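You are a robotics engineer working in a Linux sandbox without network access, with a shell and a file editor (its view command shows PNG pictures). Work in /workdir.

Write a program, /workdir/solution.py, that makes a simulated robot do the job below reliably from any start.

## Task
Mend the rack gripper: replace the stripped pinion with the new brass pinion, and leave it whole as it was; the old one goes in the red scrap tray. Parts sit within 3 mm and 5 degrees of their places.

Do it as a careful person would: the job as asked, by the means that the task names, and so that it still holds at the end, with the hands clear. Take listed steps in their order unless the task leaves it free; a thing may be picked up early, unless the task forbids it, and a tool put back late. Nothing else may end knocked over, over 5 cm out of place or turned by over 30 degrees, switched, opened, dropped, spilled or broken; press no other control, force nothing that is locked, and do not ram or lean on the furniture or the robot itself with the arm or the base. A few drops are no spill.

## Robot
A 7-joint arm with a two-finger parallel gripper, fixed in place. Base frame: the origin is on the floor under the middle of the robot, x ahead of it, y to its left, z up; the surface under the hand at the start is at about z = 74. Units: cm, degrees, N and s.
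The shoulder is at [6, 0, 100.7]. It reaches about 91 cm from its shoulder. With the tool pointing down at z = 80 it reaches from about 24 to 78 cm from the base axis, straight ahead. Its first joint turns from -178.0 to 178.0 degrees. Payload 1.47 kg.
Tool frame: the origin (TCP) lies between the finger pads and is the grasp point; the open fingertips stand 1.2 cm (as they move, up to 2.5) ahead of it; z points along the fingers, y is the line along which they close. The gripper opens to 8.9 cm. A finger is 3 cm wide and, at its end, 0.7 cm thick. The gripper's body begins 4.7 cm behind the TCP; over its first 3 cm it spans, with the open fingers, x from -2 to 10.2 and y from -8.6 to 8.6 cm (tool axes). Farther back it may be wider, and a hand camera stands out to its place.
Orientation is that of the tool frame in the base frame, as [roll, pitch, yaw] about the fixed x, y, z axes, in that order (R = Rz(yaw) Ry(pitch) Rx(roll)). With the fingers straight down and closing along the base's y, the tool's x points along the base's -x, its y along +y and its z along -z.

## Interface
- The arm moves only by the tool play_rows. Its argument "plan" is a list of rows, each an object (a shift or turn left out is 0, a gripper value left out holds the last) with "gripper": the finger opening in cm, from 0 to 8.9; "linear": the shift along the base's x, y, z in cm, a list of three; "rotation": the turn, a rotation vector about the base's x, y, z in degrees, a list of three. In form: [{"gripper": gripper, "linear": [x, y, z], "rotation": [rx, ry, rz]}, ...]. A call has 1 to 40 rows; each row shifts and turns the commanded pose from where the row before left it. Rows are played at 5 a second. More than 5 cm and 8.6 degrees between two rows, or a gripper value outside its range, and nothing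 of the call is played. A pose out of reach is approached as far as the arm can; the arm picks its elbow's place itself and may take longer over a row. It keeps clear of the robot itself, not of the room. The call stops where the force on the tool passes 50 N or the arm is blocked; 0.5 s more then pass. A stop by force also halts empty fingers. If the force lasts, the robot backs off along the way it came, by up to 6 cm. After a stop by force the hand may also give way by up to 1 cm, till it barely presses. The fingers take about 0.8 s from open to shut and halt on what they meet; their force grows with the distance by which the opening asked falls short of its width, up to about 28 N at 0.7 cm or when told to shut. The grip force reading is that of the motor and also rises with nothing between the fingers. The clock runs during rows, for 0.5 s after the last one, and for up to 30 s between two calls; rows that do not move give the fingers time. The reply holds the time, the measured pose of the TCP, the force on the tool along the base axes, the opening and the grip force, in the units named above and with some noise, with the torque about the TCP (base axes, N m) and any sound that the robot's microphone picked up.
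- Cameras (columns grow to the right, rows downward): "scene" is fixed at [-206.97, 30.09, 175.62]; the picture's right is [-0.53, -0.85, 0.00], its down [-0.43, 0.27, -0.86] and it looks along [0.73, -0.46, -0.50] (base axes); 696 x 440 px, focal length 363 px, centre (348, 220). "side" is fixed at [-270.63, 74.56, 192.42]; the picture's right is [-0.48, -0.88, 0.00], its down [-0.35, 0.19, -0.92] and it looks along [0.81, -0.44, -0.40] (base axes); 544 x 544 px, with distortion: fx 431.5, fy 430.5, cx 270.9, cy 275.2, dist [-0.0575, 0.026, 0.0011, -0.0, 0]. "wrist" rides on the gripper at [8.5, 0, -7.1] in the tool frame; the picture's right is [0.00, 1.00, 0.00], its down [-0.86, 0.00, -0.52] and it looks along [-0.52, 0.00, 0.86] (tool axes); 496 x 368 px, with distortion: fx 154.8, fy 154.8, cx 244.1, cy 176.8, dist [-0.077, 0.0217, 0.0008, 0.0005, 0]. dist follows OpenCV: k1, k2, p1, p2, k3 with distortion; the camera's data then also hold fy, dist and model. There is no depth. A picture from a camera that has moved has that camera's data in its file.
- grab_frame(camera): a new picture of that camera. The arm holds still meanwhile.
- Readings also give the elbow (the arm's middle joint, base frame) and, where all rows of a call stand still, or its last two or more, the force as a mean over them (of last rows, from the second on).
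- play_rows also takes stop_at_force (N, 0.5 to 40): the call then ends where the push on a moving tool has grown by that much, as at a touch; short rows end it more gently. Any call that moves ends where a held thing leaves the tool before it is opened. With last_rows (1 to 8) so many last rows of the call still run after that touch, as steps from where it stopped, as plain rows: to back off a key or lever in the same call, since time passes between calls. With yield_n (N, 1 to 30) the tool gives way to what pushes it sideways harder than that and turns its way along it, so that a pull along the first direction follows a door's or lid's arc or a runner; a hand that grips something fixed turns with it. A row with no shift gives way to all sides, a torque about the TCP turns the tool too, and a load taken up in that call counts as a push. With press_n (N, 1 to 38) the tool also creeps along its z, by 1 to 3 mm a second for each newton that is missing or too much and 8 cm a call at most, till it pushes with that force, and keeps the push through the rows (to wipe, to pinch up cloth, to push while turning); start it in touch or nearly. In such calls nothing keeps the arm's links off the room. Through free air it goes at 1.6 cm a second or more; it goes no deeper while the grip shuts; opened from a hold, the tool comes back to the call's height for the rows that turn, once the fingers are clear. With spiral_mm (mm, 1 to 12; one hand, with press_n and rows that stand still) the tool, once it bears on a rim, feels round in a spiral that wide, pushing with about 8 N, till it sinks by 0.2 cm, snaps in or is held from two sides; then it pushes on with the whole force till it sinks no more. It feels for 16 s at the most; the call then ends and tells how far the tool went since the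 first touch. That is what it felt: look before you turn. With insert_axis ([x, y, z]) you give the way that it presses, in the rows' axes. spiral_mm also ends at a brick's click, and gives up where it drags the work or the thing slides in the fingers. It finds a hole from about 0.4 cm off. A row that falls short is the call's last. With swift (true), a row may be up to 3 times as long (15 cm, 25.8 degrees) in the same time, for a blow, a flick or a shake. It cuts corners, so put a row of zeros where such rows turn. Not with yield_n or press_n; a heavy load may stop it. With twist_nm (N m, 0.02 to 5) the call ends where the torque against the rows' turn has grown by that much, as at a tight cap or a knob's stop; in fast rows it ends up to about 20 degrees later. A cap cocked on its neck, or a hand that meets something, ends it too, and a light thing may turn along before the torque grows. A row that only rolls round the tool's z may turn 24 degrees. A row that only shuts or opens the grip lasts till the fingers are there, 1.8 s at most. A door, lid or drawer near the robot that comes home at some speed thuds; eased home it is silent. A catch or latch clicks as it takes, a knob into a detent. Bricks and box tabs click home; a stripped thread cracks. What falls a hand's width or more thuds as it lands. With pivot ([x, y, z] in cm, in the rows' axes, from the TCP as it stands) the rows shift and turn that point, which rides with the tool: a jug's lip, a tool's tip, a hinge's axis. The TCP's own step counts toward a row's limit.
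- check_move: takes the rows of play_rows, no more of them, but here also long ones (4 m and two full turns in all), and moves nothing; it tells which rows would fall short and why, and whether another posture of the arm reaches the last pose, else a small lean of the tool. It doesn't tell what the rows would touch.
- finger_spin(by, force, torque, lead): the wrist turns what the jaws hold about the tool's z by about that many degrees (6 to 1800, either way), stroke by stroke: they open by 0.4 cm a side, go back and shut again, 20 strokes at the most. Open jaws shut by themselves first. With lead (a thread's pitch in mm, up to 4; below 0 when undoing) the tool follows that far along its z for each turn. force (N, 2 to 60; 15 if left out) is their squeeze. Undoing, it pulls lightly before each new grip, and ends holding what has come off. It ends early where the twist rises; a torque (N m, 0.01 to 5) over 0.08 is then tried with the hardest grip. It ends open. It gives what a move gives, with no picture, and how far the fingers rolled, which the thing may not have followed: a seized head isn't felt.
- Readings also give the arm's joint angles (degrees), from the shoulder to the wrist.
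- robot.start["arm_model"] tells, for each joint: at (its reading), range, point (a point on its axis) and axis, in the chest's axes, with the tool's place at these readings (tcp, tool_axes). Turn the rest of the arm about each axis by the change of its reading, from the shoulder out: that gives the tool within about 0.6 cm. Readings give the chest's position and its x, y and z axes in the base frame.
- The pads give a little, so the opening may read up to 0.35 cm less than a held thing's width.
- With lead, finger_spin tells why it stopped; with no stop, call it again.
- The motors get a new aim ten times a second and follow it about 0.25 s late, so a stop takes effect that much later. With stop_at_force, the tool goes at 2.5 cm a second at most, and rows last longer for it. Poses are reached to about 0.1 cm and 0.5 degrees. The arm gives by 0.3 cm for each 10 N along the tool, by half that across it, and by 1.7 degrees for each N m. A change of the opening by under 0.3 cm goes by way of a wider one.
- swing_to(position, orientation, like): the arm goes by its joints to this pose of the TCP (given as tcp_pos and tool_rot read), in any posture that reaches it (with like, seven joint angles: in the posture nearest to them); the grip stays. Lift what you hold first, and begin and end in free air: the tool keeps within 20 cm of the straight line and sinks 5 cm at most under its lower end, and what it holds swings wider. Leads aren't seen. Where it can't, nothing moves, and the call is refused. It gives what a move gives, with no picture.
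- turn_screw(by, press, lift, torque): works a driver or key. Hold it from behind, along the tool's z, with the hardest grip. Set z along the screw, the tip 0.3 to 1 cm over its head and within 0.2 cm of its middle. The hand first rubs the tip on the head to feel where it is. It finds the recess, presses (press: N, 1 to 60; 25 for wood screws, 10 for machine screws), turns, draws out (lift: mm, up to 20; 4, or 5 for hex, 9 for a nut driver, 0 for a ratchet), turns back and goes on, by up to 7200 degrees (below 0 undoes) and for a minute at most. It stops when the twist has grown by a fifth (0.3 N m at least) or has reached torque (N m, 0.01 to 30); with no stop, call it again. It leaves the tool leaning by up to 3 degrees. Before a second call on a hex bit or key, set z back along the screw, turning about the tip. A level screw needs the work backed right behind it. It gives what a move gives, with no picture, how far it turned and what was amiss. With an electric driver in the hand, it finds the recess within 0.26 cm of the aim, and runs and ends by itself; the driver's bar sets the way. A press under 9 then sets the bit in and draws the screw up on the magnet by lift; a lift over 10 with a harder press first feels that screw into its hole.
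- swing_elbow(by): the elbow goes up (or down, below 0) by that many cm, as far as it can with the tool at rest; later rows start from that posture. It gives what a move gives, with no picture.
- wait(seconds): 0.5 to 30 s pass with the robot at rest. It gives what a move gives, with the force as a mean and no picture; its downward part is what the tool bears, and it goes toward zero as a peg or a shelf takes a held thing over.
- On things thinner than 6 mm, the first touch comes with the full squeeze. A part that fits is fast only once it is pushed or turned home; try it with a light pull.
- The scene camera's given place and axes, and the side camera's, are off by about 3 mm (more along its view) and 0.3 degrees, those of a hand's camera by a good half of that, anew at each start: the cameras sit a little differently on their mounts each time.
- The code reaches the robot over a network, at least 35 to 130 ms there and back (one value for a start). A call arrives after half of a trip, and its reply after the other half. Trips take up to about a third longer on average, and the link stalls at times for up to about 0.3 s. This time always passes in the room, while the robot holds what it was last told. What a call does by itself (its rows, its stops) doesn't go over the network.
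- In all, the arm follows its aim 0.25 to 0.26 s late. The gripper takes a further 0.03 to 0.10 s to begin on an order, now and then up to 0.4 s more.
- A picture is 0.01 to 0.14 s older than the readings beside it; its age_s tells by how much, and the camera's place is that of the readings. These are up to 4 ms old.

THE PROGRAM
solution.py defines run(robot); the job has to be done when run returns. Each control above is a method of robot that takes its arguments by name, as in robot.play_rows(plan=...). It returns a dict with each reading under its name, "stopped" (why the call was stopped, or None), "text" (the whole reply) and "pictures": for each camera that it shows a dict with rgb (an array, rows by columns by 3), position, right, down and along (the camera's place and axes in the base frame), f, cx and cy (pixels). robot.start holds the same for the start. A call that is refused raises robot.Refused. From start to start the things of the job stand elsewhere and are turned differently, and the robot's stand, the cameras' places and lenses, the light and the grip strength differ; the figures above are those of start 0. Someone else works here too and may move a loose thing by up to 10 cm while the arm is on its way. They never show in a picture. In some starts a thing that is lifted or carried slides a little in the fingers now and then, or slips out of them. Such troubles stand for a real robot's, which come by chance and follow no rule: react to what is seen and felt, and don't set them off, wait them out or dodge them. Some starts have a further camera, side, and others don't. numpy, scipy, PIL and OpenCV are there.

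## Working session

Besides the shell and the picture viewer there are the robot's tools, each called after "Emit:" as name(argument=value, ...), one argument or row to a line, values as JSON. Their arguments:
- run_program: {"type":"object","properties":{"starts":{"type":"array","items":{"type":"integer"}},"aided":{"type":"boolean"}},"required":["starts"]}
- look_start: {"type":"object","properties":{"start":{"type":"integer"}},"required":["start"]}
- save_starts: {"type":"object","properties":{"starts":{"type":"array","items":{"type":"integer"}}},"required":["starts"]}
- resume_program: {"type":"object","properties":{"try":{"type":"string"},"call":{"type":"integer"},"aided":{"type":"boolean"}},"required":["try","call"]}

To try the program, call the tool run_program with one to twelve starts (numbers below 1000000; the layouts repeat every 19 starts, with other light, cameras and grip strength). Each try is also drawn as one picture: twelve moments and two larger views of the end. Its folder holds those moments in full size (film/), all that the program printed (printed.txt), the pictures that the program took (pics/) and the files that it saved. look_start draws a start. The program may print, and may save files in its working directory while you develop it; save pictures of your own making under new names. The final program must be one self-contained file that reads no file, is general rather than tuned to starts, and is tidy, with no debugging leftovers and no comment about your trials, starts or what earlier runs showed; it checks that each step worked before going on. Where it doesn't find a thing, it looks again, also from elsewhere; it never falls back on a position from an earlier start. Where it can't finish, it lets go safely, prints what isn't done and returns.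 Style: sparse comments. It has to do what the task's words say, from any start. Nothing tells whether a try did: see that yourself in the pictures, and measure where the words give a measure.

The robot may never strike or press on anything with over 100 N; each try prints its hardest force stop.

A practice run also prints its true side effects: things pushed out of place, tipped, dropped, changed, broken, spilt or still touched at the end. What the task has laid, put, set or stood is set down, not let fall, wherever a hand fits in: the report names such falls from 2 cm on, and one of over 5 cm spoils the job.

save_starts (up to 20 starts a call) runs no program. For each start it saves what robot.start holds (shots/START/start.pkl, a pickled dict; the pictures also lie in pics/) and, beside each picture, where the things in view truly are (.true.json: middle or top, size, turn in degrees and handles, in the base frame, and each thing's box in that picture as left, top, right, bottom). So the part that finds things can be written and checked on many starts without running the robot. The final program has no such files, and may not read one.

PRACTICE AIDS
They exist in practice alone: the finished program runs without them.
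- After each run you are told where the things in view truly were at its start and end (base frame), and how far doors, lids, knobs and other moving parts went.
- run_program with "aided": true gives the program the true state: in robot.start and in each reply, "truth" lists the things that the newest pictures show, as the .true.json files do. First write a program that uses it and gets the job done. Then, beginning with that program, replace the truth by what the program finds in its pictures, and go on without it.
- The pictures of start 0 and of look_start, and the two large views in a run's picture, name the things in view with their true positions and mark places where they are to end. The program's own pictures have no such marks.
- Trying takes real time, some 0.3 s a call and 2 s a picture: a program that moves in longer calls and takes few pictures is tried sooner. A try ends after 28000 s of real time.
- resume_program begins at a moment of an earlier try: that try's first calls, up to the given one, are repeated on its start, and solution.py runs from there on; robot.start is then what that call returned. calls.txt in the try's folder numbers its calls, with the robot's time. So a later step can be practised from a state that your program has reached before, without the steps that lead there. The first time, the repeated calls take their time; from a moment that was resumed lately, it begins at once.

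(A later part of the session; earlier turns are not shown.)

Emit:
run_program(
  starts=[19,20,21,22,23,24,25,26,27,28],
  aided=true,
)

```text
start 19: the program ran to its end; ended at 108 s after 93 calls; force stops 0; side effects: none; picture: runs/011_start19/film.png
truly, at the start (base frame, cm): brass pinion middle [31.4, 53.2, 75.0], turned 78.0 degrees; gear cover middle [37.3, 45.8, 80.3], turned -45.0 degrees; red scrap tray top [21.1, 56.4, 74.4], turned -45.0 degrees; red lead middle [62.7, 4.7, 74.3]; black gripper jaw middle [41.5, 42.6, 80.4], slid to 0.0 (shut 0.0, open 2.0)
truly, at the end (base frame, cm): gear cover middle [37.3, 45.8, 80.3], turned -45.0 degrees; red scrap tray top [21.1, 56.4, 74.4], turned -45.0 degrees; grey gripper jaw middle [33.2, 49.0, 80.4], slid to -0.0 (shut 0.0, open 2.0); black gripper jaw middle [41.5, 42.6, 80.4], slid to -0.0 (shut 0.0, open 2.0); gripper leaflet middle [50.3, 59.2, 87.3], turned -45.0 degrees; red scrap tray middle [21.1, 56.4, 75.4], turned -45.0 degrees
truly, parts that move: black gripper jaw slides from 0 (shut) to 20 (open) mm: 0 at the start, 0 to 0 on the way, -0 at the end; grey gripper jaw slides from 0 (shut) to 20 (open) mm: 0 at the start, 0 to 0 on the way, -0 at the end
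brass pinion [-0.01 -0.02  2.35] yaw 120 tilt 0 w 1.49
grip t 82.3 aim None at [37.14, 45.85, 81.94] [179.6, 0.0, 135.0] F [0.7, 2.2, 1.2] w 2.71 0.0 J [82.7, 29.7, -30.0, 107.1, 19.4, 47.9, -92.1]   
 t 83.5 aim [37.29 45.79 86.5 ] at [37.03, 45.67, 86.36] [179.8, 0.1, 135.0] F [0.8, 0.5, 0.0] w 2.71 0.2 J [83.4, 25.0, -31.1, 105.8, 15.7, 53.3, -89.7]   
 t 84.8 aim [39.41 43.67 86.5 ] at [39.32, 43.77, 86.51] [179.8, 0.0, 135.0] F [-0.2, 1.2, -0.1] w 6.62 0.2 J [82.3, 24.9, -33.3, 106.2, 16.6, 53.5, -93.5]   
 t 86.4 aim [30.13 33.07 87.  ] at [29.99, 32.98, 87.05] [179.7, 0.0, 135.0] F [0.0, 0.4, -0.1] w 6.62 0.0 J [89.5, -4.7, -35.3, 138.6, -4.0, 45.1, -78.0]   
 t 87.3 aim [27.3 35.9 87. ] at [27.24, 35.68, 87.01] [179.8, 0.1, 134.9] F [-0.7, 0.1, 0.0] w 6.62 0.0 J [91.5, -2.9, -32.1, 137.0, -2.4, 45.2, -73.8]   
 t 91.0 aim [27.3 35.9 80. ] at [27.32, 35.85, 79.83] [179.8, 0.1, 135.0] F [-0.2, 0.1, -1.3] w 6.62 0.0 J [94.1, 9.0, -34.1, 139.7, 9.1, 33.0, -82.3]   
 t 93.3 aim [27.3 35.9 76.4] at [27.32, 36.13, 76.39] [-179.8, 0.1, 135.0] F [-0.1, 0.5, 0.4] w 6.62 0.1 J [90.9, 15.6, -29.9, 139.0, 16.1, 28.6, -87.3]   
grip t 95.0 aim None at [27.34, 36.14, 76.42] [-179.8, 0.1, 135.0] F [-0.3, 0.1, 0.1] w 5.33 27.7 J [90.9, 15.6, -29.9, 138.9, 16.1, 28.7, -87.3]   
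  HELD cgrip2 gear cover [-0.14 -0.05  1.62] yaw 0 tilt 0 w 5.33
 t 97.4 aim [27.3 35.9 87. ] at [27.19, 35.85, 87.06] [-179.8, 0.1, 135.0] F [-0.4, 0.7, 0.6] w 5.33 27.6 J [92.5, -2.3, -33.0, 136.3, -1.8, 45.9, -74.2]   
  HELD clift2 gear cover [-0.11  0.05  1.66] yaw 0 tilt 0 w 5.33
 t 99.3 aim [37.29 45.79 87.  ] at [37.39, 45.87, 87.13] [179.9, -0.5, 135.0] F [0.4, 0.1, 0.2] w 5.33 28.0 J [84.4, 25.5, -33.1, 104.2, 17.2, 55.1, -91.0]   
 t 100.7 aim [37.29 45.79 83.3 ] at [37.42, 45.71, 83.26] [179.8, 0.1, 135.0] F [0.8, -0.2, 0.2] w 5.33 27.2 J [83.2, 28.6, -31.0, 106.4, 18.7, 49.9, -92.0]   
  HELD cover2 gear cover [-0.13 -0.03  1.66] yaw 0 tilt 0 w 5.33
COV t 104.8 aim [37.29 45.79 81.6 ] at [37.28, 45.9, 81.94] [-179.9, 0.1, 135.0] F [-2.8, -0.8, 6.1] w 5.33 27.1 J [84.0, 30.7, -31.8, 106.2, 20.7, 49.2, -93.0]  snap 
  HELD cin gear cover [-0.08 -0.05  1.64] yaw 0 tilt 0 w 5.33
grip t 106.3 aim None at [37.28, 45.88, 81.93] [-179.8, 0.1, 135.0] F [-0.7, 0.1, -0.4] w 6.6 0.1 J [83.9, 30.6, -31.7, 106.2, 20.6, 49.1, -92.9]   
 t 107.5 aim [37.29 45.79 90.  ] at [37.23, 45.78, 89.85] [-179.9, 0.1, 135.0] F [-0.8, -0.1, -1.1] w 6.6 0.1 J [84.8, 23.1, -33.3, 102.5, 14.5, 58.8, -89.1]

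start 20: the program ran to its end; ended at 110 s after 94 calls; force stops 0; side effects: none; picture: runs/011_start20/film.png
truly, at the start (base frame, cm): brass pinion middle [35.9, 40.1, 75.0], turned -104.0 degrees; gear cover middle [30.3, 52.9, 80.3], turned -45.0 degrees; red scrap tray top [14.0, 63.5, 74.4], turned -45.0 degrees; grey gripper jaw middle [26.1, 56.1, 80.4], slid to 0.0 (shut 0.0, open 2.0); red scrap tray middle [14.0, 63.5, 75.4], turned -45.0 degrees; black gripper jaw middle [34.4, 49.7, 80.4], slid to 0.0 (shut 0.0, open 2.0)
truly, at the end (base frame, cm): brass pinion middle [30.3, 52.9, 79.6], turned -15.0 degrees; gear cover middle [20.4, 43.3, 74.8], turned -45.0 degrees; red scrap tray top [14.0, 63.5, 74.4], turned -45.0 degrees; black gripper jaw middle [34.4, 49.7, 80.4], slid to 0.0 (shut 0.0, open 2.0); grey gripper jaw middle [26.1, 56.1, 80.4], slid to 0.0 (shut 0.0, open 2.0); red scrap tray middle [14.0, 63.5, 75.4], turned -45.0 degrees; gripper leaflet middle [46.5, 79.0, 87.3], turned -56.0 degrees; red wire reel middle [73.0, 55.4, 75.2], turned 135.0 degrees
truly, parts that move: grey gripper jaw slides from 0 (shut) to 20 (open) mm: 0 at the start, 0 to 0 on the way, 0 at the end; black gripper jaw slides from 0 (shut) to 20 (open) mm: 0 at the start, 0 to 0 on the way, 0 at the end
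52.84, 86.37] [179.8, 0.2, 135.1] F [0.0, -0.1, -1.2] w 2.67 0.2 J [80.5, 28.3, -18.0, 97.8, 10.0, 55.3, -76.3]   
 t 84.7 aim [32.49 50.69 86.5 ] at [32.58, 50.61, 86.5] [-180.0, -0.3, 135.3] F [0.6, -0.3, 0.6] w 6.6 0.0 J [77.9, 26.3, -18.2, 100.5, 10.1, 54.6, -79.7]   
 t 86.9 aim [23.13 40.27 87.  ] at [23.31, 40.26, 86.93] [-180.0, -0.3, 135.2] F [0.6, 0.5, -0.4] w 6.6 0.0 J [83.8, 1.9, -17.2, 132.2, 1.1, 45.9, -69.4]   
 t 88.0 aim [20.3 43.1 87. ] at [20.5, 43.29, 86.84] [179.9, 0.0, 135.0] F [0.1, 0.7, -0.1] w 6.6 0.1 J [85.8, 5.2, -14.4, 128.3, 1.7, 46.6, -64.8]   
 t 91.5 aim [20.3 43.1 80. ] at [20.26, 43.32, 80.1] [179.9, 0.0, 135.0] F [0.8, 0.9, 0.5] w 6.6 0.0 J [88.4, 13.5, -16.5, 131.3, 6.5, 35.8, -68.0]   
 t 93.7 aim [20.3 43.1 76.4] at [20.23, 43.14, 76.49] [179.9, 0.0, 135.0] F [-0.6, 0.0, 0.3] w 6.6 0.1 J [86.8, 18.5, -14.5, 132.1, 9.0, 30.2, -69.8]   
grip t 95.4 aim None at [20.23, 43.13, 76.51] [179.9, 0.0, 135.0] F [0.0, -0.4, -0.2] w 5.3 27.7 J [86.8, 18.4, -14.5, 132.1, 9.0, 30.2, -69.8]   
  HELD cgrip2 gear cover [-0.07  0.03  1.71] yaw 0 tilt 0 w 5.3
 t 98.8 aim [20.3 43.1 87. ] at [20.28, 43.17, 87.13] [-179.8, 0.1, 135.0] F [0.6, -0.1, -0.5] w 0.0 22.8 J [86.8, 4.8, -15.3, 128.3, 1.7, 47.4, -64.6] stopped in row 8: the held thing left the tool; the commanded pose is now the measured one thud 
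  HELD clift2 gear cover [ 0.03  0.22 12.33] yaw 0 tilt 0 w 0.0
 t 99.6 aim [30.37 52.81 87.  ] at [20.27, 43.17, 87.12] [-179.8, 0.1, 135.0] F [0.6, 0.5, 0.3] w 0.0 22.7 J [86.7, 4.8, -15.1, 128.3, 1.7, 47.4, -64.6] stopped in row 1: the held thing left the tool; the commanded pose is now the measured one  
 t 103.9 aim [30.37 52.81 83.3 ] at [30.26, 52.66, 83.38] [-179.8, 0.1, 135.0] F [-0.1, -0.1, 0.3] w 0.0 22.6 J [76.8, 30.2, -13.5, 99.4, 8.6, 51.6, -75.3]   
  HELD cover2 gear cover [  0.37 -13.56   8.63] yaw 0 tilt 0 w 0.0
COV t 107.7 aim [30.37 52.81 81.6 ] at [30.21, 52.88, 83.02] [179.7, -0.1, 135.0] F [-0.1, 1.2, 0.9] w 0.0 23.1 J [78.0, 30.6, -14.6, 99.7, 9.5, 50.6, -75.7] stopped in row 16: the force on the tool changed by as much as was asked; the commanded po  
  HELD cin gear cover [  0.15 -13.75   8.15] yaw 0 tilt 0 w 0.0
grip t 109.1 aim None at [30.21, 52.81, 82.95] [179.8, -0.1, 135.0] F [0.5, 0.6, 1.0] w 6.65 0.1 J [77.9, 30.6, -14.6, 99.9, 9.5, 50.5, -75.8]   
 t 110.2 aim [30.37 52.81 90.  ] at [30.57, 52.75, 89.83] [-179.8, 0.0, 135.0] F [0.2, -0.2, 0.9] w 6.65 0.1 J [77.1, 25.7, -14.5, 95.0, 7.2, 60.4, -74.6]

start 21: the program ran to its end; ended at 102 s after 93 calls; force stops 0; side effects: none; picture: runs/011_start21/film.png
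truly, at the start (base frame, cm): brass pinion middle [19.8, 43.9, 75.0], turned 98.0 degrees; gear cover middle [30.3, 52.9, 80.3], turned -45.0 degrees; red scrap tray top [14.0, 63.5, 74.4], turned -45.0 degrees; red lead middle [55.6, 11.8, 74.3]; red plug middle [61.2, 21.1, 74.6], turned -45.0 degrees; red plug middle [64.9, 17.4, 74.6], turned -45.0 degrees; black gripper jaw middle [34.4, 49.7, 80.4], slid to 0.0 (shut 0.0, open 2.0); white plug middle [68.3, 14.0, 74.6], turned -45.0 degrees
truly, at the end (base frame, cm): gear cover middle [30.3, 52.9, 80.3], turned -45.0 degrees; stripped pinion middle [14.0, 63.4, 75.4], turned -45.0 degrees; red scrap tray top [14.0, 63.5, 74.4], turned -45.0 degrees; black gripper jaw middle [34.4, 49.7, 80.4], slid to -0.0 (shut 0.0, open 2.0); grey gripper jaw middle [26.1, 56.1, 80.4], slid to -0.0 (shut 0.0, open 2.0); red scrap tray middle [14.0, 63.5, 75.4], turned -45.0 degrees; gripper leaflet middle [46.6, 76.4, 87.3], turned -30.0 degrees
truly, parts that move: black gripper jaw slides from 0 (shut) to 20 (open) mm: 0 at the start, 0 to 0 on the way, -0 at the end; grey gripper jaw slides from 0 (shut) to 20 (open) mm: 0 at the start, 0 to 0 on the way, -0 at the end
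 99.4, 4.8, 49.8, -72.9]   
  HELD bin brass pinion [-0.02  0.03  2.44] yaw 150 tilt 0 w 1.49
grip t 75.8 aim None at [30.26, 52.9, 81.97] [-179.8, 0.0, 135.1] F [0.1, -0.6, 1.1] w 2.65 0.0 J [71.2, 31.3, -6.9, 99.5, 4.8, 49.7, -72.9]   
 t 76.9 aim [30.24 52.93 86.5 ] at [30.2, 52.86, 86.54] [-179.9, -0.1, 135.2] F [-0.1, 0.4, 0.7] w 2.68 0.1 J [71.0, 27.2, -6.6, 97.7, 3.8, 55.4, -72.2]   
 t 78.4 aim [32.36 50.81 86.5 ] at [32.14, 50.83, 86.4] [-179.9, 0.1, 135.1] F [-0.3, -0.2, -0.3] w 6.59 0.1 J [68.9, 25.6, -7.0, 100.5, 3.7, 54.2, -74.7]   
 t 80.6 aim [30.43 35.87 87.  ] at [30.43, 35.75, 86.8] [-180.0, 0.1, 135.0] F [0.6, -0.5, 1.0] w 6.59 0.0 J [64.2, 1.1, -8.5, 133.3, 0.1, 45.6, -79.4]   
 t 82.4 aim [27.6 38.7 87. ] at [27.75, 38.53, 86.92] [179.9, 0.1, 135.0] F [0.2, 0.1, 0.2] w 6.59 0.1 J [66.4, 2.6, -5.8, 131.3, 0.2, 46.1, -74.6]   
 t 85.8 aim [27.6 38.7 80. ] at [27.65, 38.68, 80.01] [-180.0, 0.1, 135.0] F [-0.8, 0.6, 0.5] w 6.59 0.0 J [71.2, 11.4, -10.3, 134.0, 3.4, 34.8, -76.6]   
 t 88.1 aim [27.6 38.7 76.4] at [27.66, 38.71, 76.34] [-180.0, 0.1, 135.0] F [0.0, 0.9, -0.3] w 6.59 0.0 J [70.0, 16.8, -8.9, 134.5, 5.1, 29.0, -77.9]   
grip t 89.8 aim None at [27.64, 38.73, 76.35] [179.9, 0.1, 135.0] F [-0.2, -0.3, 0.9] w 5.31 27.6 J [70.1, 16.8, -8.8, 134.5, 5.1, 29.0, -77.9]   
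  HELD cgrip2 gear cover [ 0.01 -0.05  1.55] yaw 0 tilt 0 w 5.31
 t 92.0 aim [27.6 38.7 87. ] at [27.66, 38.74, 87.06] [179.9, 0.1, 135.0] F [0.1, 0.4, -0.2] w 5.31 27.6 J [69.6, 2.7, -8.8, 130.9, 0.4, 46.4, -74.5]   
  HELD clift2 gear cover [-0.05 -0.    1.56] yaw 0 tilt 0 w 5.31
 t 93.8 aim [30.24 52.93 87.  ] at [30.31, 52.98, 86.98] [-180.0, 0.1, 135.0] F [-0.3, 0.8, 0.4] w 5.31 27.2 J [71.9, 27.2, -7.7, 97.0, 4.1, 56.1, -72.3]   
 t 95.2 aim [30.24 52.93 83.3 ] at [30.15, 52.98, 83.43] [-180.0, 0.1, 135.0] F [-0.1, -0.2, -0.5] w 5.31 28.0 J [71.4, 29.9, -6.9, 99.1, 4.3, 51.3, -72.2]   
  HELD cover2 gear cover [ 0.05 -0.02  1.53] yaw 0 tilt 0 w 5.31
COV t 99.4 aim [30.24 52.93 81.6 ] at [30.29, 52.87, 81.83] [179.9, 0.0, 135.0] F [-1.4, -4.0, 7.3] w 5.31 27.9 J [71.0, 31.3, -6.5, 99.8, 4.4, 49.1, -72.5]  snap 
  HELD cin gear cover [0.01 0.03 1.53] yaw 0 tilt 0 w 5.31
grip t 100.9 aim None at [30.28, 52.86, 81.83] [179.9, 0.0, 135.0] F [-0.2, 0.4, 0.7] w 6.6 0.0 J [71.0, 31.2, -6.5, 99.9, 4.4, 49.1, -72.5]   
 t 102.0 aim [30.24 52.93 90.  ] at [30.32, 52.85, 90.04] [179.8, 0.0, 135.0] F [0.4, 0.7, -0.9] w 6.6 0.0 J [70.3, 24.7, -5.9, 95.4, 2.8, 59.8, -71.6]

start 22: the program ran to its end; ended at 103 s after 93 calls; force stops 0; side effects: none; picture: runs/011_start22/film.png
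truly, at the start (base frame, cm): brass pinion middle [29.0, 66.4, 75.0], turned -154.0 degrees; gear cover middle [33.8, 49.4, 80.3], turned -45.0 degrees; red scrap tray top [17.5, 60.0, 74.4], turned -45.0 degrees; red scrap tray middle [17.5, 60.0, 75.4], turned -45.0 degrees
truly, at the end (base frame, cm): gear cover middle [33.8, 49.3, 80.4], turned -45.0 degrees; red scrap tray top [17.5, 60.0, 74.4], turned -45.0 degrees; grey gripper jaw middle [29.6, 52.5, 80.4], slid to 0.0 (shut 0.0, open 2.0); black gripper jaw middle [38.0, 46.2, 80.4], slid to 0.0 (shut 0.0, open 2.0); red scrap tray middle [17.5, 60.0, 75.4], turned -45.0 degrees; gripper leaflet middle [53.9, 69.5, 87.3], turned -53.0 degrees
truly, parts that move: grey gripper jaw slides from 0 (shut) to 20 (open) mm: 0 at the start, 0 to 0 on the way, 0 at the end; black gripper jaw slides from 0 (shut) to 20 (open) mm: 0 at the start, 0 to 0 on the way, 0 at the end
 at [33.71, 49.4, 81.95] [179.7, 0.1, 135.2] F [-0.4, 1.7, 0.9] w 2.69 0.0 J [79.7, 30.0, -21.5, 104.1, 14.0, 48.3, -83.7]   
 t 80.7 aim [33.69 49.41 86.5 ] at [33.55, 49.42, 86.43] [179.9, 0.1, 135.2] F [0.8, -0.9, 0.2] w 2.69 0.1 J [80.0, 25.8, -21.9, 102.2, 11.4, 54.1, -81.8]   
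 t 82.0 aim [35.81 47.29 86.5 ] at [35.73, 47.2, 86.37] [179.9, 0.1, 135.2] F [-0.3, -1.0, 0.0] w 6.6 0.1 J [79.4, 24.8, -24.4, 104.2, 12.3, 53.5, -85.5]   
 t 83.4 aim [26.73 36.57 87.  ] at [26.54, 36.53, 87.03] [179.8, 0.1, 135.2] F [0.0, -0.2, -0.1] w 6.6 0.0 J [85.3, -1.9, -24.5, 136.2, -1.4, 45.4, -73.4]   
 t 84.2 aim [23.9 39.4 87. ] at [23.89, 39.32, 87.07] [179.9, 0.1, 134.9] F [-2.1, -1.0, 0.2] w 6.6 0.0 J [87.2, 0.6, -21.6, 133.4, 0.2, 46.0, -69.5]   
 t 87.7 aim [23.9 39.4 80. ] at [23.93, 39.42, 80.11] [179.9, 0.0, 135.0] F [-0.1, 0.9, 0.1] w 6.6 0.0 J [85.3, 10.1, -19.5, 136.3, 5.9, 34.2, -73.8]   
 t 89.9 aim [23.9 39.4 76.4] at [24.04, 39.39, 76.42] [179.9, 0.0, 135.0] F [0.3, -0.4, 0.1] w 6.6 0.0 J [87.1, 16.2, -20.7, 136.6, 11.8, 28.6, -78.2]   
grip t 91.6 aim None at [24.03, 39.37, 76.41] [179.9, 0.0, 135.0] F [-0.6, -0.5, 0.3] w 5.31 27.9 J [87.1, 16.2, -20.7, 136.6, 11.8, 28.6, -78.2]   
  HELD cgrip2 gear cover [ 0.04 -0.    1.61] yaw 0 tilt 0 w 5.31
 t 93.8 aim [23.9 39.4 87. ] at [23.87, 39.32, 86.85] [-179.7, -0.1, 134.9] F [-0.4, -0.2, -0.5] w 5.31 27.5 J [87.7, 1.1, -22.2, 133.3, 0.8, 46.0, -70.0]   
  HELD clift2 gear cover [0.1  0.02 1.65] yaw 0 tilt 0 w 5.31
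 t 95.6 aim [33.69 49.41 87.  ] at [33.86, 49.43, 87.16] [-180.0, 0.0, 134.9] F [0.1, 0.7, -0.2] w 5.31 27.7 J [80.6, 25.7, -23.1, 101.2, 11.9, 55.4, -82.2]   
 t 97.0 aim [33.69 49.41 83.3 ] at [33.78, 49.46, 83.25] [-180.0, 0.0, 134.9] F [1.1, -0.5, -0.4] w 5.31 27.9 J [79.4, 29.0, -21.4, 103.1, 13.3, 50.3, -83.0]   
  HELD cover2 gear cover [ 0.08 -0.03  1.95] yaw 0 tilt 1 w 5.31
COV t 100.9 aim [33.69 49.41 81.6 ] at [33.87, 49.42, 82.79] [-180.0, 0.0, 134.9] F [-0.3, -1.5, 1.8] w 5.31 27.3 J [80.5, 29.7, -22.7, 103.2, 14.4, 50.0, -83.8] stopped in row 17: the force on the tool changed by as much as was asked; the commanded po  
  HELD cin gear cover [0.11 0.01 1.89] yaw 0 tilt 1 w 5.31
grip t 101.9 aim None at [33.7, 49.41, 82.67] [-180.0, 0.0, 134.9] F [0.3, -0.1, 0.2] w 6.61 0.1 J [80.6, 29.7, -22.6, 103.4, 14.4, 49.8, -83.7]   
 t 103.0 aim [33.69 49.41 90.  ] at [33.47, 49.39, 89.86] [179.9, 0.0, 134.9] F [0.6, -0.7, 0.1] w 6.61 0.1 J [80.9, 23.3, -23.2, 100.0, 10.4, 58.8, -80.9]

start 23: the program ran to its end; ended at 109 s after 93 calls; force stops 0; side effects: none; picture: runs/011_start23/film.png
truly, at the start (base frame, cm): brass pinion middle [34.2, 40.0, 75.0], turned -104.0 degrees; gear cover middle [40.9, 49.4, 80.3], turned -45.0 degrees; red scrap tray top [24.6, 60.0, 74.4], turned -45.0 degrees; red scrap tray middle [24.6, 60.0, 75.4], turned -45.0 degrees
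truly, at the end (base frame, cm): brass pinion middle [40.8, 49.3, 79.6], turned -105.0 degrees; gear cover middle [24.6, 41.2, 74.8], turned -46.0 degrees; stripped pinion middle [24.5, 60.0, 75.4], turned -45.0 degrees; red scrap tray top [24.6, 60.0, 74.4], turned -45.0 degrees; grey gripper jaw middle [36.7, 52.5, 80.4], slid to 0.0 (shut 0.0, open 2.0); black gripper jaw middle [45.0, 46.2, 80.4], slid to 0.0 (shut 0.0, open 2.0); gripper leaflet middle [53.9, 63.2, 87.3], turned -35.0 degrees; red scrap tray middle [24.6, 60.0, 75.4], turned -45.0 degrees
truly, parts that move: grey gripper jaw slides from 0 (shut) to 20 (open) mm: 0 at the start, 0 to 0 on the way, 0 at the end; black gripper jaw slides from 0 (shut) to 20 (open) mm: 0 at the start, 0 to 0 on the way, 0 at the end
5, 92.2, 22.1, 54.9, -93.8]   
 t 83.5 aim [40.87 49.38 86.5 ] at [40.94, 49.49, 86.51] [-179.9, 0.2, 135.2] F [0.3, -0.1, 0.6] w 2.7 0.2 J [78.4, 35.5, -30.1, 89.7, 19.4, 60.3, -92.0]   
 t 84.3 aim [42.99 47.26 86.5 ] at [42.84, 47.39, 86.44] [-179.8, -0.1, 135.1] F [-0.5, 0.5, -0.2] w 6.59 0.0 J [76.0, 34.5, -30.1, 91.4, 19.4, 59.6, -94.9]   
 t 86.6 aim [29.63 43.77 87.  ] at [29.75, 43.74, 86.98] [-180.0, -0.2, 134.9] F [0.0, 0.2, 1.2] w 6.59 0.0 J [92.4, 14.1, -32.5, 118.9, 10.1, 49.5, -80.7]   
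 t 87.7 aim [26.8 46.6 87. ] at [26.92, 46.58, 86.92] [-180.0, -0.1, 134.9] F [0.5, 0.5, -1.2] w 6.59 0.0 J [94.2, 16.3, -30.1, 115.9, 10.7, 50.3, -76.7]   
 t 92.2 aim [26.8 46.6 80. ] at [26.9, 46.64, 80.03] [-180.0, -0.2, 134.9] F [0.2, -0.2, 0.3] w 6.59 0.0 J [93.0, 24.3, -28.3, 118.3, 17.4, 41.3, -81.3]   
 t 94.5 aim [26.8 46.6 76.4] at [26.82, 46.74, 77.54] [-179.9, -0.2, 134.9] F [0.0, -0.4, 0.7] w 6.59 0.8 J [91.2, 27.3, -26.0, 118.3, 19.2, 38.4, -82.4] stopped in row 8: the force on the tool changed by as much as was asked; the commanded pos  
grip t 96.0 aim None at [26.76, 46.66, 77.55] [179.7, 0.2, 134.9] F [0.5, 0.0, -0.4] w 0.0 22.6 J [91.7, 27.2, -26.2, 118.8, 18.7, 37.9, -81.8]   
  HELD cgrip2 gear cover [-2.33 -5.4   2.73] yaw -1 tilt 0 w 0.0
 t 98.1 aim [26.8 46.6 87. ] at [26.71, 46.46, 86.94] [179.7, 0.2, 134.9] F [0.9, -0.7, 0.1] w 0.0 22.8 J [93.6, 15.7, -29.1, 116.5, 9.5, 49.9, -75.6]   
  HELD clift2 gear cover [-2.19 -5.27 12.12] yaw -1 tilt 0 w 0.0
 t 100.0 aim [40.87 49.38 87.  ] at [40.95, 49.43, 86.91] [179.9, 0.2, 135.0] F [-0.1, 0.3, 0.3] w 0.0 22.7 J [78.2, 34.9, -29.9, 89.8, 19.0, 60.4, -91.7]   
 t 101.6 aim [40.87 49.38 83.3 ] at [40.84, 49.42, 83.18] [179.9, 0.3, 135.0] F [0.0, -0.4, 0.0] w 0.0 22.9 J [77.4, 37.4, -28.1, 92.1, 20.0, 55.5, -92.2]   
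  HELD cover2 gear cover [  5.71 -17.31   8.32] yaw -1 tilt 0 w 0.0
COV t 105.7 aim [40.87 49.38 81.6 ] at [40.9, 49.39, 83.04] [179.9, 0.2, 135.0] F [0.6, -0.4, 0.9] w 0.0 21.7 J [76.9, 37.4, -27.6, 92.1, 19.7, 55.3, -92.1] stopped in row 17: the force on the tool changed by as much as was asked; the commanded po  
  HELD cin gear cover [  5.76 -17.33   8.19] yaw -1 tilt 0 w 0.0
grip t 107.2 aim None at [40.78, 49.44, 83.01] [179.8, 0.2, 135.0] F [0.4, 0.7, 0.7] w 6.59 0.1 J [76.9, 37.3, -27.5, 92.3, 19.7, 55.1, -92.0]   
 t 108.4 aim [40.87 49.38 90.  ] at [40.67, 49.5, 89.81] [180.0, -0.1, 135.0] F [0.4, 0.9, 0.1] w 6.59 0.1 J [76.6, 32.2, -27.9, 88.2, 16.3, 63.7, -89.9]

start 24: the program ran to its end; ended at 111 s after 93 calls; force stops 0; side effects: none; picture: runs/011_start24/film.png
truly, at the start (base frame, cm): brass pinion middle [36.6, 41.9, 75.0], turned -154.0 degrees; gear cover middle [26.7, 49.4, 80.3], turned -45.0 degrees; red scrap tray top [10.5, 60.0, 74.4], turned -45.0 degrees; black gripper jaw middle [30.9, 46.2, 80.4], slid to 0.0 (shut 0.0, open 2.0); grey gripper jaw middle [22.6, 52.5, 80.4], slid to 0.0 (shut 0.0, open 2.0); red scrap tray middle [10.5, 60.0, 75.4], turned -45.0 degrees
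truly, at the end (base frame, cm): gear cover middle [26.7, 49.7, 80.9], turned -45.0 degrees; stripped pinion middle [10.6, 60.0, 75.4], turned -45.0 degrees; red scrap tray top [10.5, 60.0, 74.4], turned -45.0 degrees; grey gripper jaw middle [22.6, 52.5, 80.4], slid to 0.0 (shut 0.0, open 2.0); black gripper jaw middle [30.9, 46.2, 80.4], slid to 0.0 (shut 0.0, open 2.0); red scrap tray middle [10.5, 60.0, 75.4], turned -45.0 degrees; gripper leaflet middle [36.1, 74.0, 87.3], turned -38.0 degrees
truly, parts that move: black gripper jaw slides from 0 (shut) to 20 (open) mm: 0 at the start, 0 to 0 on the way, 0 at the end; grey gripper jaw slides from 0 (shut) to 20 (open) mm: 0 at the start, 0 to 0 on the way, 0 at the end
5, 44.8, -68.0]   
  HELD bin brass pinion [ 0.04 -0.03  2.56] yaw 30 tilt 0 w 1.51
grip t 85.9 aim None at [26.73, 49.37, 82.15] [179.9, 0.2, 135.0] F [1.0, -0.1, -0.7] w 2.69 0.1 J [68.5, 23.0, -1.3, 112.2, 0.4, 44.8, -68.0]   
 t 86.9 aim [26.69 49.43 86.5 ] at [26.72, 49.39, 86.44] [179.8, 0.2, 135.0] F [-0.7, 0.0, -1.0] w 2.69 0.1 J [68.1, 18.9, -0.8, 110.2, 0.1, 50.8, -67.7]   
 t 88.2 aim [28.81 47.31 86.5 ] at [28.71, 47.3, 86.44] [179.9, -0.3, 135.0] F [-0.1, 0.0, 0.6] w 6.59 0.0 J [65.5, 17.0, -1.3, 113.1, 0.9, 49.7, -71.3]   
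 t 89.9 aim [19.73 36.57 87.  ] at [19.73, 36.56, 86.71] [179.8, -0.4, 135.0] F [0.4, -0.6, -0.3] w 6.59 0.0 J [67.3, -6.7, 2.0, 142.3, 0.7, 44.0, -66.2]   
 t 91.0 aim [16.9 39.4 87. ] at [16.97, 39.33, 86.8] [179.9, 0.3, 135.0] F [0.2, 0.2, 0.3] w 6.59 0.0 J [69.3, -3.3, 5.2, 138.4, 0.0, 45.0, -60.5]   
 t 94.5 aim [16.9 39.4 80. ] at [16.96, 39.33, 80.03] [179.9, 0.2, 135.0] F [0.0, 0.5, 0.5] w 6.59 0.1 J [68.7, 5.8, 5.7, 141.5, -1.5, 32.8, -59.3]   
 t 96.8 aim [16.9 39.4 76.4] at [17.06, 39.34, 76.45] [180.0, -0.3, 135.0] F [0.6, 0.5, 0.0] w 6.59 0.1 J [68.1, 11.7, 5.9, 142.0, -2.1, 26.3, -59.2]   
grip t 98.5 aim None at [17.01, 39.36, 76.46] [180.0, -0.3, 135.0] F [0.2, -0.7, 0.3] w 5.32 27.9 J [68.1, 11.7, 5.9, 142.0, -2.1, 26.3, -59.2]   
  HELD cgrip2 gear cover [0.17 0.02 1.66] yaw 0 tilt 0 w 5.32
 t 100.9 aim [16.9 39.4 87. ] at [17.04, 39.36, 86.97] [180.0, -0.3, 135.0] F [-0.2, -0.9, -0.6] w 5.32 27.7 J [66.6, -3.5, 7.5, 138.3, 1.0, 45.1, -61.5]   
  HELD clift2 gear cover [ 0.19 -0.    1.67] yaw 0 tilt 0 w 5.32
 t 102.8 aim [26.69 49.43 87.  ] at [26.67, 49.41, 87.13] [180.0, 0.2, 135.0] F [-0.2, -0.9, -0.4] w 5.32 27.2 J [67.0, 18.4, 0.4, 109.7, -0.4, 52.0, -67.3]   
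 t 104.2 aim [26.69 49.43 83.3 ] at [26.74, 49.44, 83.42] [180.0, 0.2, 135.0] F [0.2, -0.5, 0.3] w 5.32 26.9 J [66.6, 21.8, 0.8, 111.4, -0.7, 46.8, -67.2]   
  HELD cover2 gear cover [ 0.15 -0.06  1.62] yaw 0 tilt 1 w 5.32
COV t 108.5 aim [26.69 49.43 81.6 ] at [26.78, 49.55, 82.54] [180.0, -0.3, 135.1] F [-2.6, -4.2, 17.2] w 5.32 27.1 J [66.0, 22.9, 1.3, 111.6, -0.4, 45.4, -67.7]   
  HELD cin gear cover [ 0.08 -0.02  1.64] yaw 0 tilt 0 w 5.32
grip t 110.1 aim None at [26.8, 49.57, 82.54] [180.0, -0.3, 135.1] F [0.1, -0.5, -0.5] w 6.59 0.0 J [65.9, 22.9, 1.4, 111.6, -0.4, 45.5, -67.7]   
 t 111.3 aim [26.69 49.43 90.  ] at [26.65, 49.28, 89.89] [179.9, -0.3, 135.1] F [-0.4, -0.8, 0.0] w 6.59 0.1 J [65.1, 15.9, 2.3, 108.3, -0.5, 55.5, -67.6]

start 25: the program ran to its end; ended at 109 s after 93 calls; force stops 0; side effects: none; picture: runs/011_start25/film.png
truly, at the start (base frame, cm): brass pinion middle [32.5, 40.1, 75.0], turned 14.0 degrees; gear cover middle [26.7, 49.4, 80.3], turned -45.0 degrees; red scrap tray top [10.5, 60.0, 74.4], turned -45.0 degrees; grey gripper jaw middle [22.6, 52.5, 80.4], slid to 0.0 (shut 0.0, open 2.0); black gripper jaw middle [30.9, 46.2, 80.4], slid to 0.0 (shut 0.0, open 2.0); red scrap tray middle [10.5, 60.0, 75.4], turned -45.0 degrees
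truly, at the end (base frame, cm): brass pinion middle [29.7, 33.9, 75.0], turned 10.0 degrees; gear cover middle [26.7, 49.4, 80.3], turned -45.0 degrees; red scrap tray top [10.5, 60.0, 74.4], turned -45.0 degrees; black gripper jaw middle [30.9, 46.2, 80.4], slid to 0.0 (shut 0.0, open 2.0); grey gripper jaw middle [22.6, 52.5, 80.4], slid to 0.0 (shut 0.0, open 2.0); gripper leaflet middle [36.5, 65.1, 87.3], turned -40.0 degrees; red scrap tray middle [10.5, 60.0, 75.4], turned -45.0 degrees
truly, parts that move: grey gripper jaw slides from 0 (shut) to 20 (open) mm: 0 at the start, 0 to 0 on the way, 0 at the end; black gripper jaw slides from 0 (shut) to 20 (open) mm: 0 at the start, 0 to 0 on the way, 0 at the end
n [-13.08  -8.94   7.77] yaw 55 tilt 0 w 0.04
grip t 84.9 aim None at [26.89, 49.43, 82.73] [-180.0, 0.2, 134.8] F [-0.6, -0.4, -0.5] w 2.65 0.1 J [86.2, 24.1, -20.6, 111.3, 11.2, 46.6, -75.3]   
 t 85.7 aim [26.71 49.39 86.5 ] at [26.74, 49.25, 86.36] [-179.9, -0.3, 134.9] F [-0.1, -1.4, -0.7] w 2.65 0.0 J [86.2, 20.0, -20.8, 110.4, 9.4, 51.2, -74.3]   
 t 86.9 aim [28.83 47.27 86.5 ] at [28.82, 47.2, 86.39] [-180.0, 0.1, 135.0] F [0.0, -0.7, -0.4] w 6.58 0.2 J [84.3, 18.3, -21.6, 112.8, 8.5, 50.4, -76.7]   
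 t 88.5 aim [19.53 36.67 87.  ] at [19.32, 36.68, 86.94] [179.9, 0.1, 135.0] F [-0.8, -0.7, -0.6] w 6.58 0.0 J [88.7, -7.2, -18.6, 142.0, -3.4, 44.9, -62.3]   
 t 89.4 aim [16.7 39.5 87. ] at [16.43, 39.49, 86.99] [180.0, 0.2, 134.9] F [0.0, -0.2, -0.7] w 6.58 0.0 J [90.8, -3.5, -15.5, 138.1, -1.5, 45.5, -58.5]   
 t 92.8 aim [16.7 39.5 80. ] at [16.89, 39.38, 80.17] [-179.9, 0.1, 134.9] F [0.7, 0.4, -0.5] w 6.58 0.1 J [89.3, 5.9, -14.5, 141.3, 2.6, 33.2, -62.3]   
 t 95.1 aim [16.7 39.5 76.4] at [16.77, 39.51, 76.4] [-180.0, 0.1, 135.0] F [0.0, -0.5, -0.1] w 6.58 0.1 J [92.3, 12.4, -16.7, 141.6, 7.8, 26.7, -65.9]   
grip t 96.7 aim None at [16.78, 39.47, 76.39] [-179.9, -0.4, 134.9] F [0.5, 0.1, -0.4] w 5.29 27.2 J [91.9, 12.3, -16.4, 141.7, 8.5, 26.5, -66.7]   
  HELD cgrip2 gear cover [-0.    0.04  1.59] yaw 0 tilt 0 w 5.29
 t 99.0 aim [16.7 39.5 87. ] at [16.74, 39.49, 86.93] [-179.9, -0.4, 134.9] F [0.1, 0.0, 0.2] w 5.29 27.2 J [91.3, -3.5, -16.6, 138.2, -0.9, 45.0, -59.5]   
  HELD clift2 gear cover [ 0.02 -0.02  1.53] yaw 0 tilt 0 w 5.29
 t 100.8 aim [26.71 49.39 87.  ] at [26.78, 49.47, 86.8] [-179.9, -0.3, 135.0] F [0.8, 0.1, -0.8] w 5.29 28.0 J [86.3, 20.0, -21.1, 109.6, 9.4, 52.0, -74.3]   
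 t 102.2 aim [26.71 49.39 83.3 ] at [26.69, 49.5, 83.2] [179.9, 0.1, 135.0] F [0.7, 0.5, 0.3] w 5.29 27.5 J [85.5, 23.3, -19.7, 111.4, 10.3, 46.9, -74.7]   
  HELD cover2 gear cover [-0.   0.   1.6] yaw 0 tilt 1 w 5.29
COV t 106.2 aim [26.71 49.39 81.6 ] at [26.76, 49.43, 82.41] [-180.0, -0.2, 135.1] F [-3.0, -6.6, 13.2] w 5.29 28.0 J [84.8, 24.1, -19.0, 111.6, 10.9, 45.9, -75.4]   
  HELD cin gear cover [ 0.02 -0.06  1.61] yaw 0 tilt 0 w 5.29
grip t 107.3 aim None at [26.72, 49.49, 81.63] [-179.9, -0.2, 135.0] F [-0.1, -0.3, -0.8] w 6.65 0.0 J [84.6, 24.9, -18.7, 111.8, 11.4, 45.0, -75.6]  snap 
 t 108.4 aim [26.71 49.39 90.  ] at [26.97, 49.53, 90.09] [-179.9, -0.3, 135.0] F [-0.7, 0.4, 0.0] w 6.65 0.1 J [87.3, 17.7, -22.4, 107.1, 8.3, 56.7, -73.7]

start 26: the program ran to its end; ended at 116 s after 93 calls; force stops 0; side effects: none; picture: runs/011_start26/film.png
truly, at the start (base frame, cm): brass pinion middle [19.8, 50.7, 75.0], turned -88.0 degrees; gear cover middle [30.3, 60.0, 80.3], turned -45.0 degrees; red scrap tray top [14.0, 70.6, 74.4], turned -45.0 degrees
truly, at the end (base frame, cm): gear cover middle [30.3, 60.0, 80.3], turned -45.0 degrees; red scrap tray top [14.0, 70.6, 74.4], turned -45.0 degrees; grey gripper jaw middle [26.1, 63.1, 80.4], slid to 0.0 (shut 0.0, open 2.0); black gripper jaw middle [34.4, 56.8, 80.4], slid to 0.0 (shut 0.0, open 2.0); red scrap tray middle [14.0, 70.6, 75.4], turned -45.0 degrees; gripper leaflet middle [41.2, 83.6, 87.3], turned -30.0 degrees
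truly, parts that move: grey gripper jaw slides from 0 (shut) to 20 (open) mm: 0 at the start, 0 to 0 on the way, 0 at the end; black gripper jaw slides from 0 (shut) to 20 (open) mm: 0 at the start, 0 to 0 on the way, 0 at the end
pinion [-0.03  0.01  2.56] yaw -60 tilt 0 w 1.49
grip t 87.8 aim None at [30.27, 59.99, 82.15] [-180.0, -0.1, 135.0] F [0.3, 0.3, -0.3] w 2.65 0.0 J [83.3, 45.6, -22.0, 78.1, 18.1, 59.7, -76.8]   
 t 88.9 aim [30.25 60.   86.5 ] at [30.28, 59.94, 86.46] [179.9, -0.1, 135.0] F [0.3, 0.8, 0.8] w 2.65 0.1 J [83.1, 42.3, -22.1, 76.2, 16.4, 64.5, -75.8]   
 t 90.5 aim [32.37 57.88 86.5 ] at [32.32, 57.93, 86.39] [179.9, -0.1, 135.0] F [0.2, 0.6, 0.5] w 6.61 0.0 J [81.5, 40.1, -22.4, 80.1, 16.1, 62.8, -78.4]   
 t 93.0 aim [30.43 43.07 87.  ] at [30.65, 42.97, 86.94] [179.9, -0.1, 135.0] F [0.4, -0.8, 0.5] w 6.61 0.1 J [87.1, 13.1, -28.1, 119.6, 8.2, 49.0, -80.8]   
 t 94.9 aim [27.6 45.9 87. ] at [27.65, 45.89, 86.95] [179.9, -0.1, 135.0] F [-0.4, -0.4, 0.1] w 6.61 0.0 J [89.1, 15.0, -25.7, 116.7, 8.6, 49.9, -76.4]   
 t 98.4 aim [27.6 45.9 80. ] at [27.61, 45.91, 79.88] [-179.9, 0.0, 135.0] F [-0.8, 0.4, 0.2] w 6.61 0.0 J [88.6, 23.2, -24.6, 119.2, 14.7, 40.6, -80.5]   
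 t 100.8 aim [27.6 45.9 76.4] at [27.54, 45.83, 76.37] [-179.9, -0.1, 135.0] F [-0.4, 0.1, 0.3] w 6.61 0.0 J [86.5, 27.4, -22.0, 119.7, 17.2, 35.9, -82.3]   
grip t 102.5 aim None at [27.54, 45.83, 76.4] [-179.9, -0.1, 135.0] F [-0.6, -0.2, 0.0] w 5.29 27.5 J [86.5, 27.3, -22.0, 119.7, 17.2, 36.0, -82.3]   
  HELD cgrip2 gear cover [-0.07  0.02  1.6 ] yaw 0 tilt 0 w 5.29
 t 104.8 aim [27.6 45.9 87. ] at [27.7, 45.88, 86.88] [-179.9, -0.1, 135.0] F [-0.5, -0.6, -0.9] w 5.29 27.1 J [90.6, 15.4, -27.4, 116.5, 9.3, 50.1, -76.9]   
  HELD clift2 gear cover [0.01 0.02 1.58] yaw 0 tilt 0 w 5.29
 t 106.8 aim [30.25 60.   87.  ] at [30.43, 59.92, 87.05] [-179.9, -0.1, 135.0] F [0.3, 0.2, 0.5] w 5.29 27.7 J [83.0, 42.3, -22.4, 75.2, 16.5, 65.7, -75.9]   
 t 108.2 aim [30.25 60.   83.3 ] at [30.39, 60.0, 83.39] [-180.0, -0.1, 135.0] F [0.2, -0.2, 0.4] w 5.29 28.1 J [82.5, 44.6, -21.1, 77.3, 16.9, 61.1, -76.2]   
  HELD cover2 gear cover [-0.01  0.01  1.59] yaw 0 tilt 0 w 5.29
COV t 112.6 aim [30.25 60.   81.6 ] at [30.26, 59.98, 81.91] [-179.9, -0.1, 134.9] F [0.0, -0.8, 3.9] w 5.29 27.3 J [82.3, 45.6, -20.6, 78.1, 17.1, 59.4, -76.2]  snap 
  HELD cin gear cover [-0.02  0.05  1.61] yaw 0 tilt 0 w 5.29
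grip t 114.3 aim None at [30.26, 59.97, 81.9] [-179.9, -0.1, 134.9] F [-0.2, 0.1, -0.5] w 6.58 0.0 J [82.3, 45.6, -20.5, 78.2, 17.0, 59.4, -76.2]   
 t 115.5 aim [30.25 60.   90.  ] at [30.29, 60.11, 89.96] [-179.9, 0.0, 134.9] F [0.4, -0.8, -0.5] w 6.58 0.0 J [81.4, 40.8, -20.4, 72.2, 14.2, 69.5, -74.3]

start 27: the program crashed; ended at 12 s after 15 calls; force stops 0; side effects: none; picture: runs/011_start27/film.png
truly, at the start (base frame, cm): brass pinion middle [51.6, 28.9, 75.0], turned -41.0 degrees; gear cover middle [40.9, 49.4, 80.3], turned -45.0 degrees; stripped pinion middle [40.9, 49.4, 79.6], turned -45.0 degrees; red scrap tray top [24.6, 60.0, 74.4], turned -45.0 degrees; red lead middle [66.2, 8.2, 74.3]; red plug middle [71.8, 17.5, 74.6], turned -45.0 degrees; red plug middle [75.5, 13.9, 74.6], turned -45.0 degrees; black gripper jaw middle [45.0, 46.2, 80.4], slid to 0.0 (shut 0.0, open 2.0); white plug middle [78.9, 10.5, 74.6], turned -45.0 degrees
truly, at the end (base frame, cm): brass pinion middle [51.6, 28.9, 75.0], turned -41.0 degrees; gear cover middle [40.9, 49.4, 80.3], turned -45.0 degrees; red scrap tray top [24.6, 60.0, 74.4], turned -45.0 degrees; grey gripper jaw middle [36.7, 52.5, 80.4], slid to 0.0 (shut 0.0, open 2.0); black gripper jaw middle [45.0, 46.2, 80.4], slid to 0.0 (shut 0.0, open 2.0); red scrap tray middle [24.6, 60.0, 75.4], turned -45.0 degrees; gripper leaflet middle [57.3, 72.3, 87.3], turned -49.0 degrees
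truly, parts that move: black gripper jaw slides from 0 (shut) to 20 (open) mm: 0 at the start, 0 to 0 on the way, 0 at the end; grey gripper jaw slides from 0 (shut) to 20 (open) mm: 0 at the start, 0 to 0 on the way, 0 at the end
 t 1.0 aim [ 46.67  10.49 107.  ] at [46.62, 10.54, 106.97] [179.9, 0.2, 169.3] F [0.1, -0.2, 0.0] w 8.89 0.0 J [92.2, -31.1, -60.3, 111.2, -26.8, 85.8, -131.4]   
 t 3.2 aim [ 46.47 -11.25 107.  ] at [46.38, -11.27, 106.89] [-179.9, -0.1, 139.5] F [0.8, 0.4, -0.5] w 8.89 0.1 J [71.1, -39.8, -62.6, 110.0, -34.6, 91.0, -124.9]   
 t 6.2 aim [ 45.14  33.84 100.  ] at [45.2, 33.83, 99.82] [-179.9, -0.1, -170.1] F [0.4, 0.2, -0.4] w 8.89 0.1 J [157.3, -23.3, -105.2, 100.8, -23.5, 74.3, -132.3]   
 t 8.1 aim [ 26.76  52.23 100.  ] at [33.4, 45.57, 100.04] [-180.0, 0.1, -170.1] F [0.1, 0.2, -0.1] w 8.89 0.1 J [175.3, -42.9, -91.7, 95.2, -43.1, 85.0, -102.2]   REACH
 t 9.3 aim [ 39.49  45.16 100.  ] at [35.16, 45.41, 100.14] [179.7, -0.2, 171.0] F [0.0, -1.5, -0.3] w 8.89 0.1 J [175.5, -47.4, -89.7, 92.9, -47.3, 87.9, -83.2]   REACH
 t 10.2 aim [43.85 49.92 87.  ] at [35.26, 45.43, 99.94] [179.7, -0.2, 171.1] F [-0.2, 0.1, 0.2] w 8.89 0.1 J [175.5, -47.5, -89.9, 92.9, -47.4, 87.8, -83.4]   REACH
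 t 11.6 aim [43.73 46.57 88.  ] at [37.64, 45.43, 97.05] [179.6, -4.8, 162.0] F [0.0, -0.6, 0.1] w 8.89 0.0 J [175.4, -49.2, -95.2, 91.9, -44.6, 83.5, -79.0]   REACH
Traceback (most recent call last):
  File "solution.py", line 76, in run
    a.move(at(c+b*dirv(yaw+h),z),yaw+h,t); a.snap('house')
    ~~~~~~^^^^^^^^^^^^^^^^^^^^^^^^^^^^^^^
  File "solution.py", line 30, in move
    s.last=s.r.play_rows(plan=rows[i:i+40],**kw)
           ~~~~~~~~~~~~~^^^^^^^^^^^^^^^^^^^^^^^^
Refused: row 1 steps farther than a row can; nothing moved

start 28: the program ran to its end; ended at 121 s after 94 calls; force stops 0; side effects: none; picture: runs/011_start28/film.png
truly, at the start (base frame, cm): brass pinion middle [48.7, 47.0, 75.0], turned -54.0 degrees; gear cover middle [37.3, 52.9, 80.3], turned -45.0 degrees; red scrap tray top [21.1, 63.5, 74.4], turned -45.0 degrees; grey gripper jaw middle [33.2, 56.1, 80.4], slid to 0.0 (shut 0.0, open 2.0); black gripper jaw middle [41.5, 49.7, 80.4], slid to 0.0 (shut 0.0, open 2.0); red scrap tray middle [21.1, 63.5, 75.4], turned -45.0 degrees; gripper leaflet middle [51.1, 67.9, 87.3], turned -43.0 degrees
truly, at the end (base frame, cm): brass pinion middle [37.3, 52.9, 79.6], turned 74.0 degrees; gear cover middle [37.3, 53.1, 80.9], turned -45.0 degrees; stripped pinion middle [21.1, 63.5, 75.4], turned -45.0 degrees; red scrap tray top [21.1, 63.5, 74.4], turned -45.0 degrees; black gripper jaw middle [41.5, 49.7, 80.4], slid to 0.0 (shut 0.0, open 2.0); grey gripper jaw middle [33.2, 56.1, 80.4], slid to 0.0 (shut 0.0, open 2.0); gripper leaflet middle [51.1, 67.9, 87.3], turned -43.0 degrees; red scrap tray middle [21.1, 63.5, 75.4], turned -45.0 degrees
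truly, parts that move: grey gripper jaw slides from 0 (shut) to 20 (open) mm: 0 at the start, 0 to 0 on the way, 0 at the end; black gripper jaw slides from 0 (shut) to 20 (open) mm: 0 at the start, 0 to 0 on the way, 0 at the end
wo sides; the commanded pose i  
  HELD bin brass pinion [ 0.04 -0.    2.46] yaw 119 tilt 1 w 1.46
grip t 94.9 aim None at [37.31, 52.81, 82.05] [178.9, -0.7, 135.4] F [0.3, 0.0, -0.1] w 2.69 0.1 J [64.2, 36.1, -6.2, 91.7, 5.2, 51.3, -79.3]   
 t 96.0 aim [37.33 52.91 86.5 ] at [37.3, 52.89, 86.51] [179.9, 0.0, 134.9] F [0.2, 0.1, 0.2] w 2.69 0.1 J [64.2, 33.5, -6.2, 87.8, 4.0, 58.8, -77.9]   
 t 97.3 aim [39.45 50.79 86.5 ] at [39.44, 50.74, 86.59] [179.8, -0.1, 134.8] F [-0.4, 0.6, 0.5] w 6.6 0.1 J [61.8, 32.0, -6.5, 90.0, 4.1, 58.0, -80.7]   
 t 99.1 aim [30.33 40.17 87.  ] at [30.42, 40.15, 86.92] [-179.8, 0.0, 134.8] F [0.2, -0.8, 0.5] w 6.6 0.0 J [64.0, 7.5, -5.4, 125.0, 1.0, 47.7, -76.9]   
 t 100.3 aim [27.5 43.  87. ] at [27.44, 43.0, 86.93] [-179.7, 0.1, 134.8] F [0.0, 0.4, -0.2] w 6.6 0.0 J [66.5, 9.4, -3.0, 122.6, 0.7, 48.4, -71.8]   
 t 103.9 aim [27.5 43.  80. ] at [27.41, 43.02, 80.04] [-180.0, 0.0, 134.8] F [0.0, -0.4, -0.6] w 6.6 0.0 J [69.0, 16.9, -5.5, 125.8, 2.6, 37.3, -73.2]   
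 t 106.3 aim [27.5 43.  76.4] at [27.48, 42.93, 76.39] [-180.0, 0.0, 134.8] F [-0.1, 0.7, 0.5] w 6.6 0.1 J [68.1, 21.7, -4.6, 126.4, 3.2, 32.0, -73.7]   
grip t 108.1 aim None at [27.47, 42.93, 76.42] [180.0, 0.0, 135.0] F [-0.9, -0.9, 0.1] w 5.28 27.6 J [68.0, 21.6, -4.5, 126.4, 3.2, 32.0, -73.9]   
  HELD cgrip2 gear cover [ 0.1  -0.    1.62] yaw 0 tilt 0 w 5.28
 t 110.5 aim [27.5 43.  87. ] at [27.46, 43.05, 87.07] [179.9, 0.0, 135.0] F [-0.1, 0.3, 0.5] w 5.28 27.7 J [67.3, 9.1, -3.9, 122.8, 0.8, 48.1, -72.1]   
  HELD clift2 gear cover [ 0.08 -0.01  1.67] yaw 0 tilt 0 w 5.28
 t 112.5 aim [37.33 52.91 87.  ] at [37.31, 52.94, 87.1] [179.9, -0.1, 135.0] F [0.8, 0.9, -0.1] w 5.28 27.5 J [63.9, 33.2, -5.8, 87.2, 3.7, 59.7, -77.8]   
 t 114.0 aim [37.33 52.91 83.3 ] at [37.3, 52.92, 83.31] [180.0, 0.0, 135.0] F [-0.7, 0.4, 0.6] w 5.28 27.3 J [63.5, 36.0, -5.2, 89.3, 3.7, 54.9, -77.8]   
  HELD cover2 gear cover [ 0.13 -0.01  1.61] yaw 0 tilt 0 w 5.28
COV t 118.4 aim [37.33 52.91 81.6 ] at [37.32, 53.04, 82.5] [179.9, -0.1, 135.0] F [-1.7, -3.2, 11.4] w 5.28 28.1 J [63.2, 36.8, -4.9, 89.3, 3.7, 53.9, -77.9]   
  HELD cin gear cover [0.05 0.03 1.6 ] yaw 0 tilt 0 w 5.28
grip t 120.0 aim None at [37.32, 53.03, 82.5] [180.0, 0.0, 135.0] F [-0.2, -0.2, -0.6] w 6.6 0.0 J [63.2, 36.8, -4.8, 89.3, 3.6, 54.0, -77.8]   
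 t 121.3 aim [37.33 52.91 90.  ] at [37.35, 52.86, 90.08] [180.0, 0.0, 135.0] F [0.4, -0.1, -0.4] w 6.6 0.0 J [62.5, 31.4, -4.2, 85.0, 2.5, 63.7, -77.1]
```

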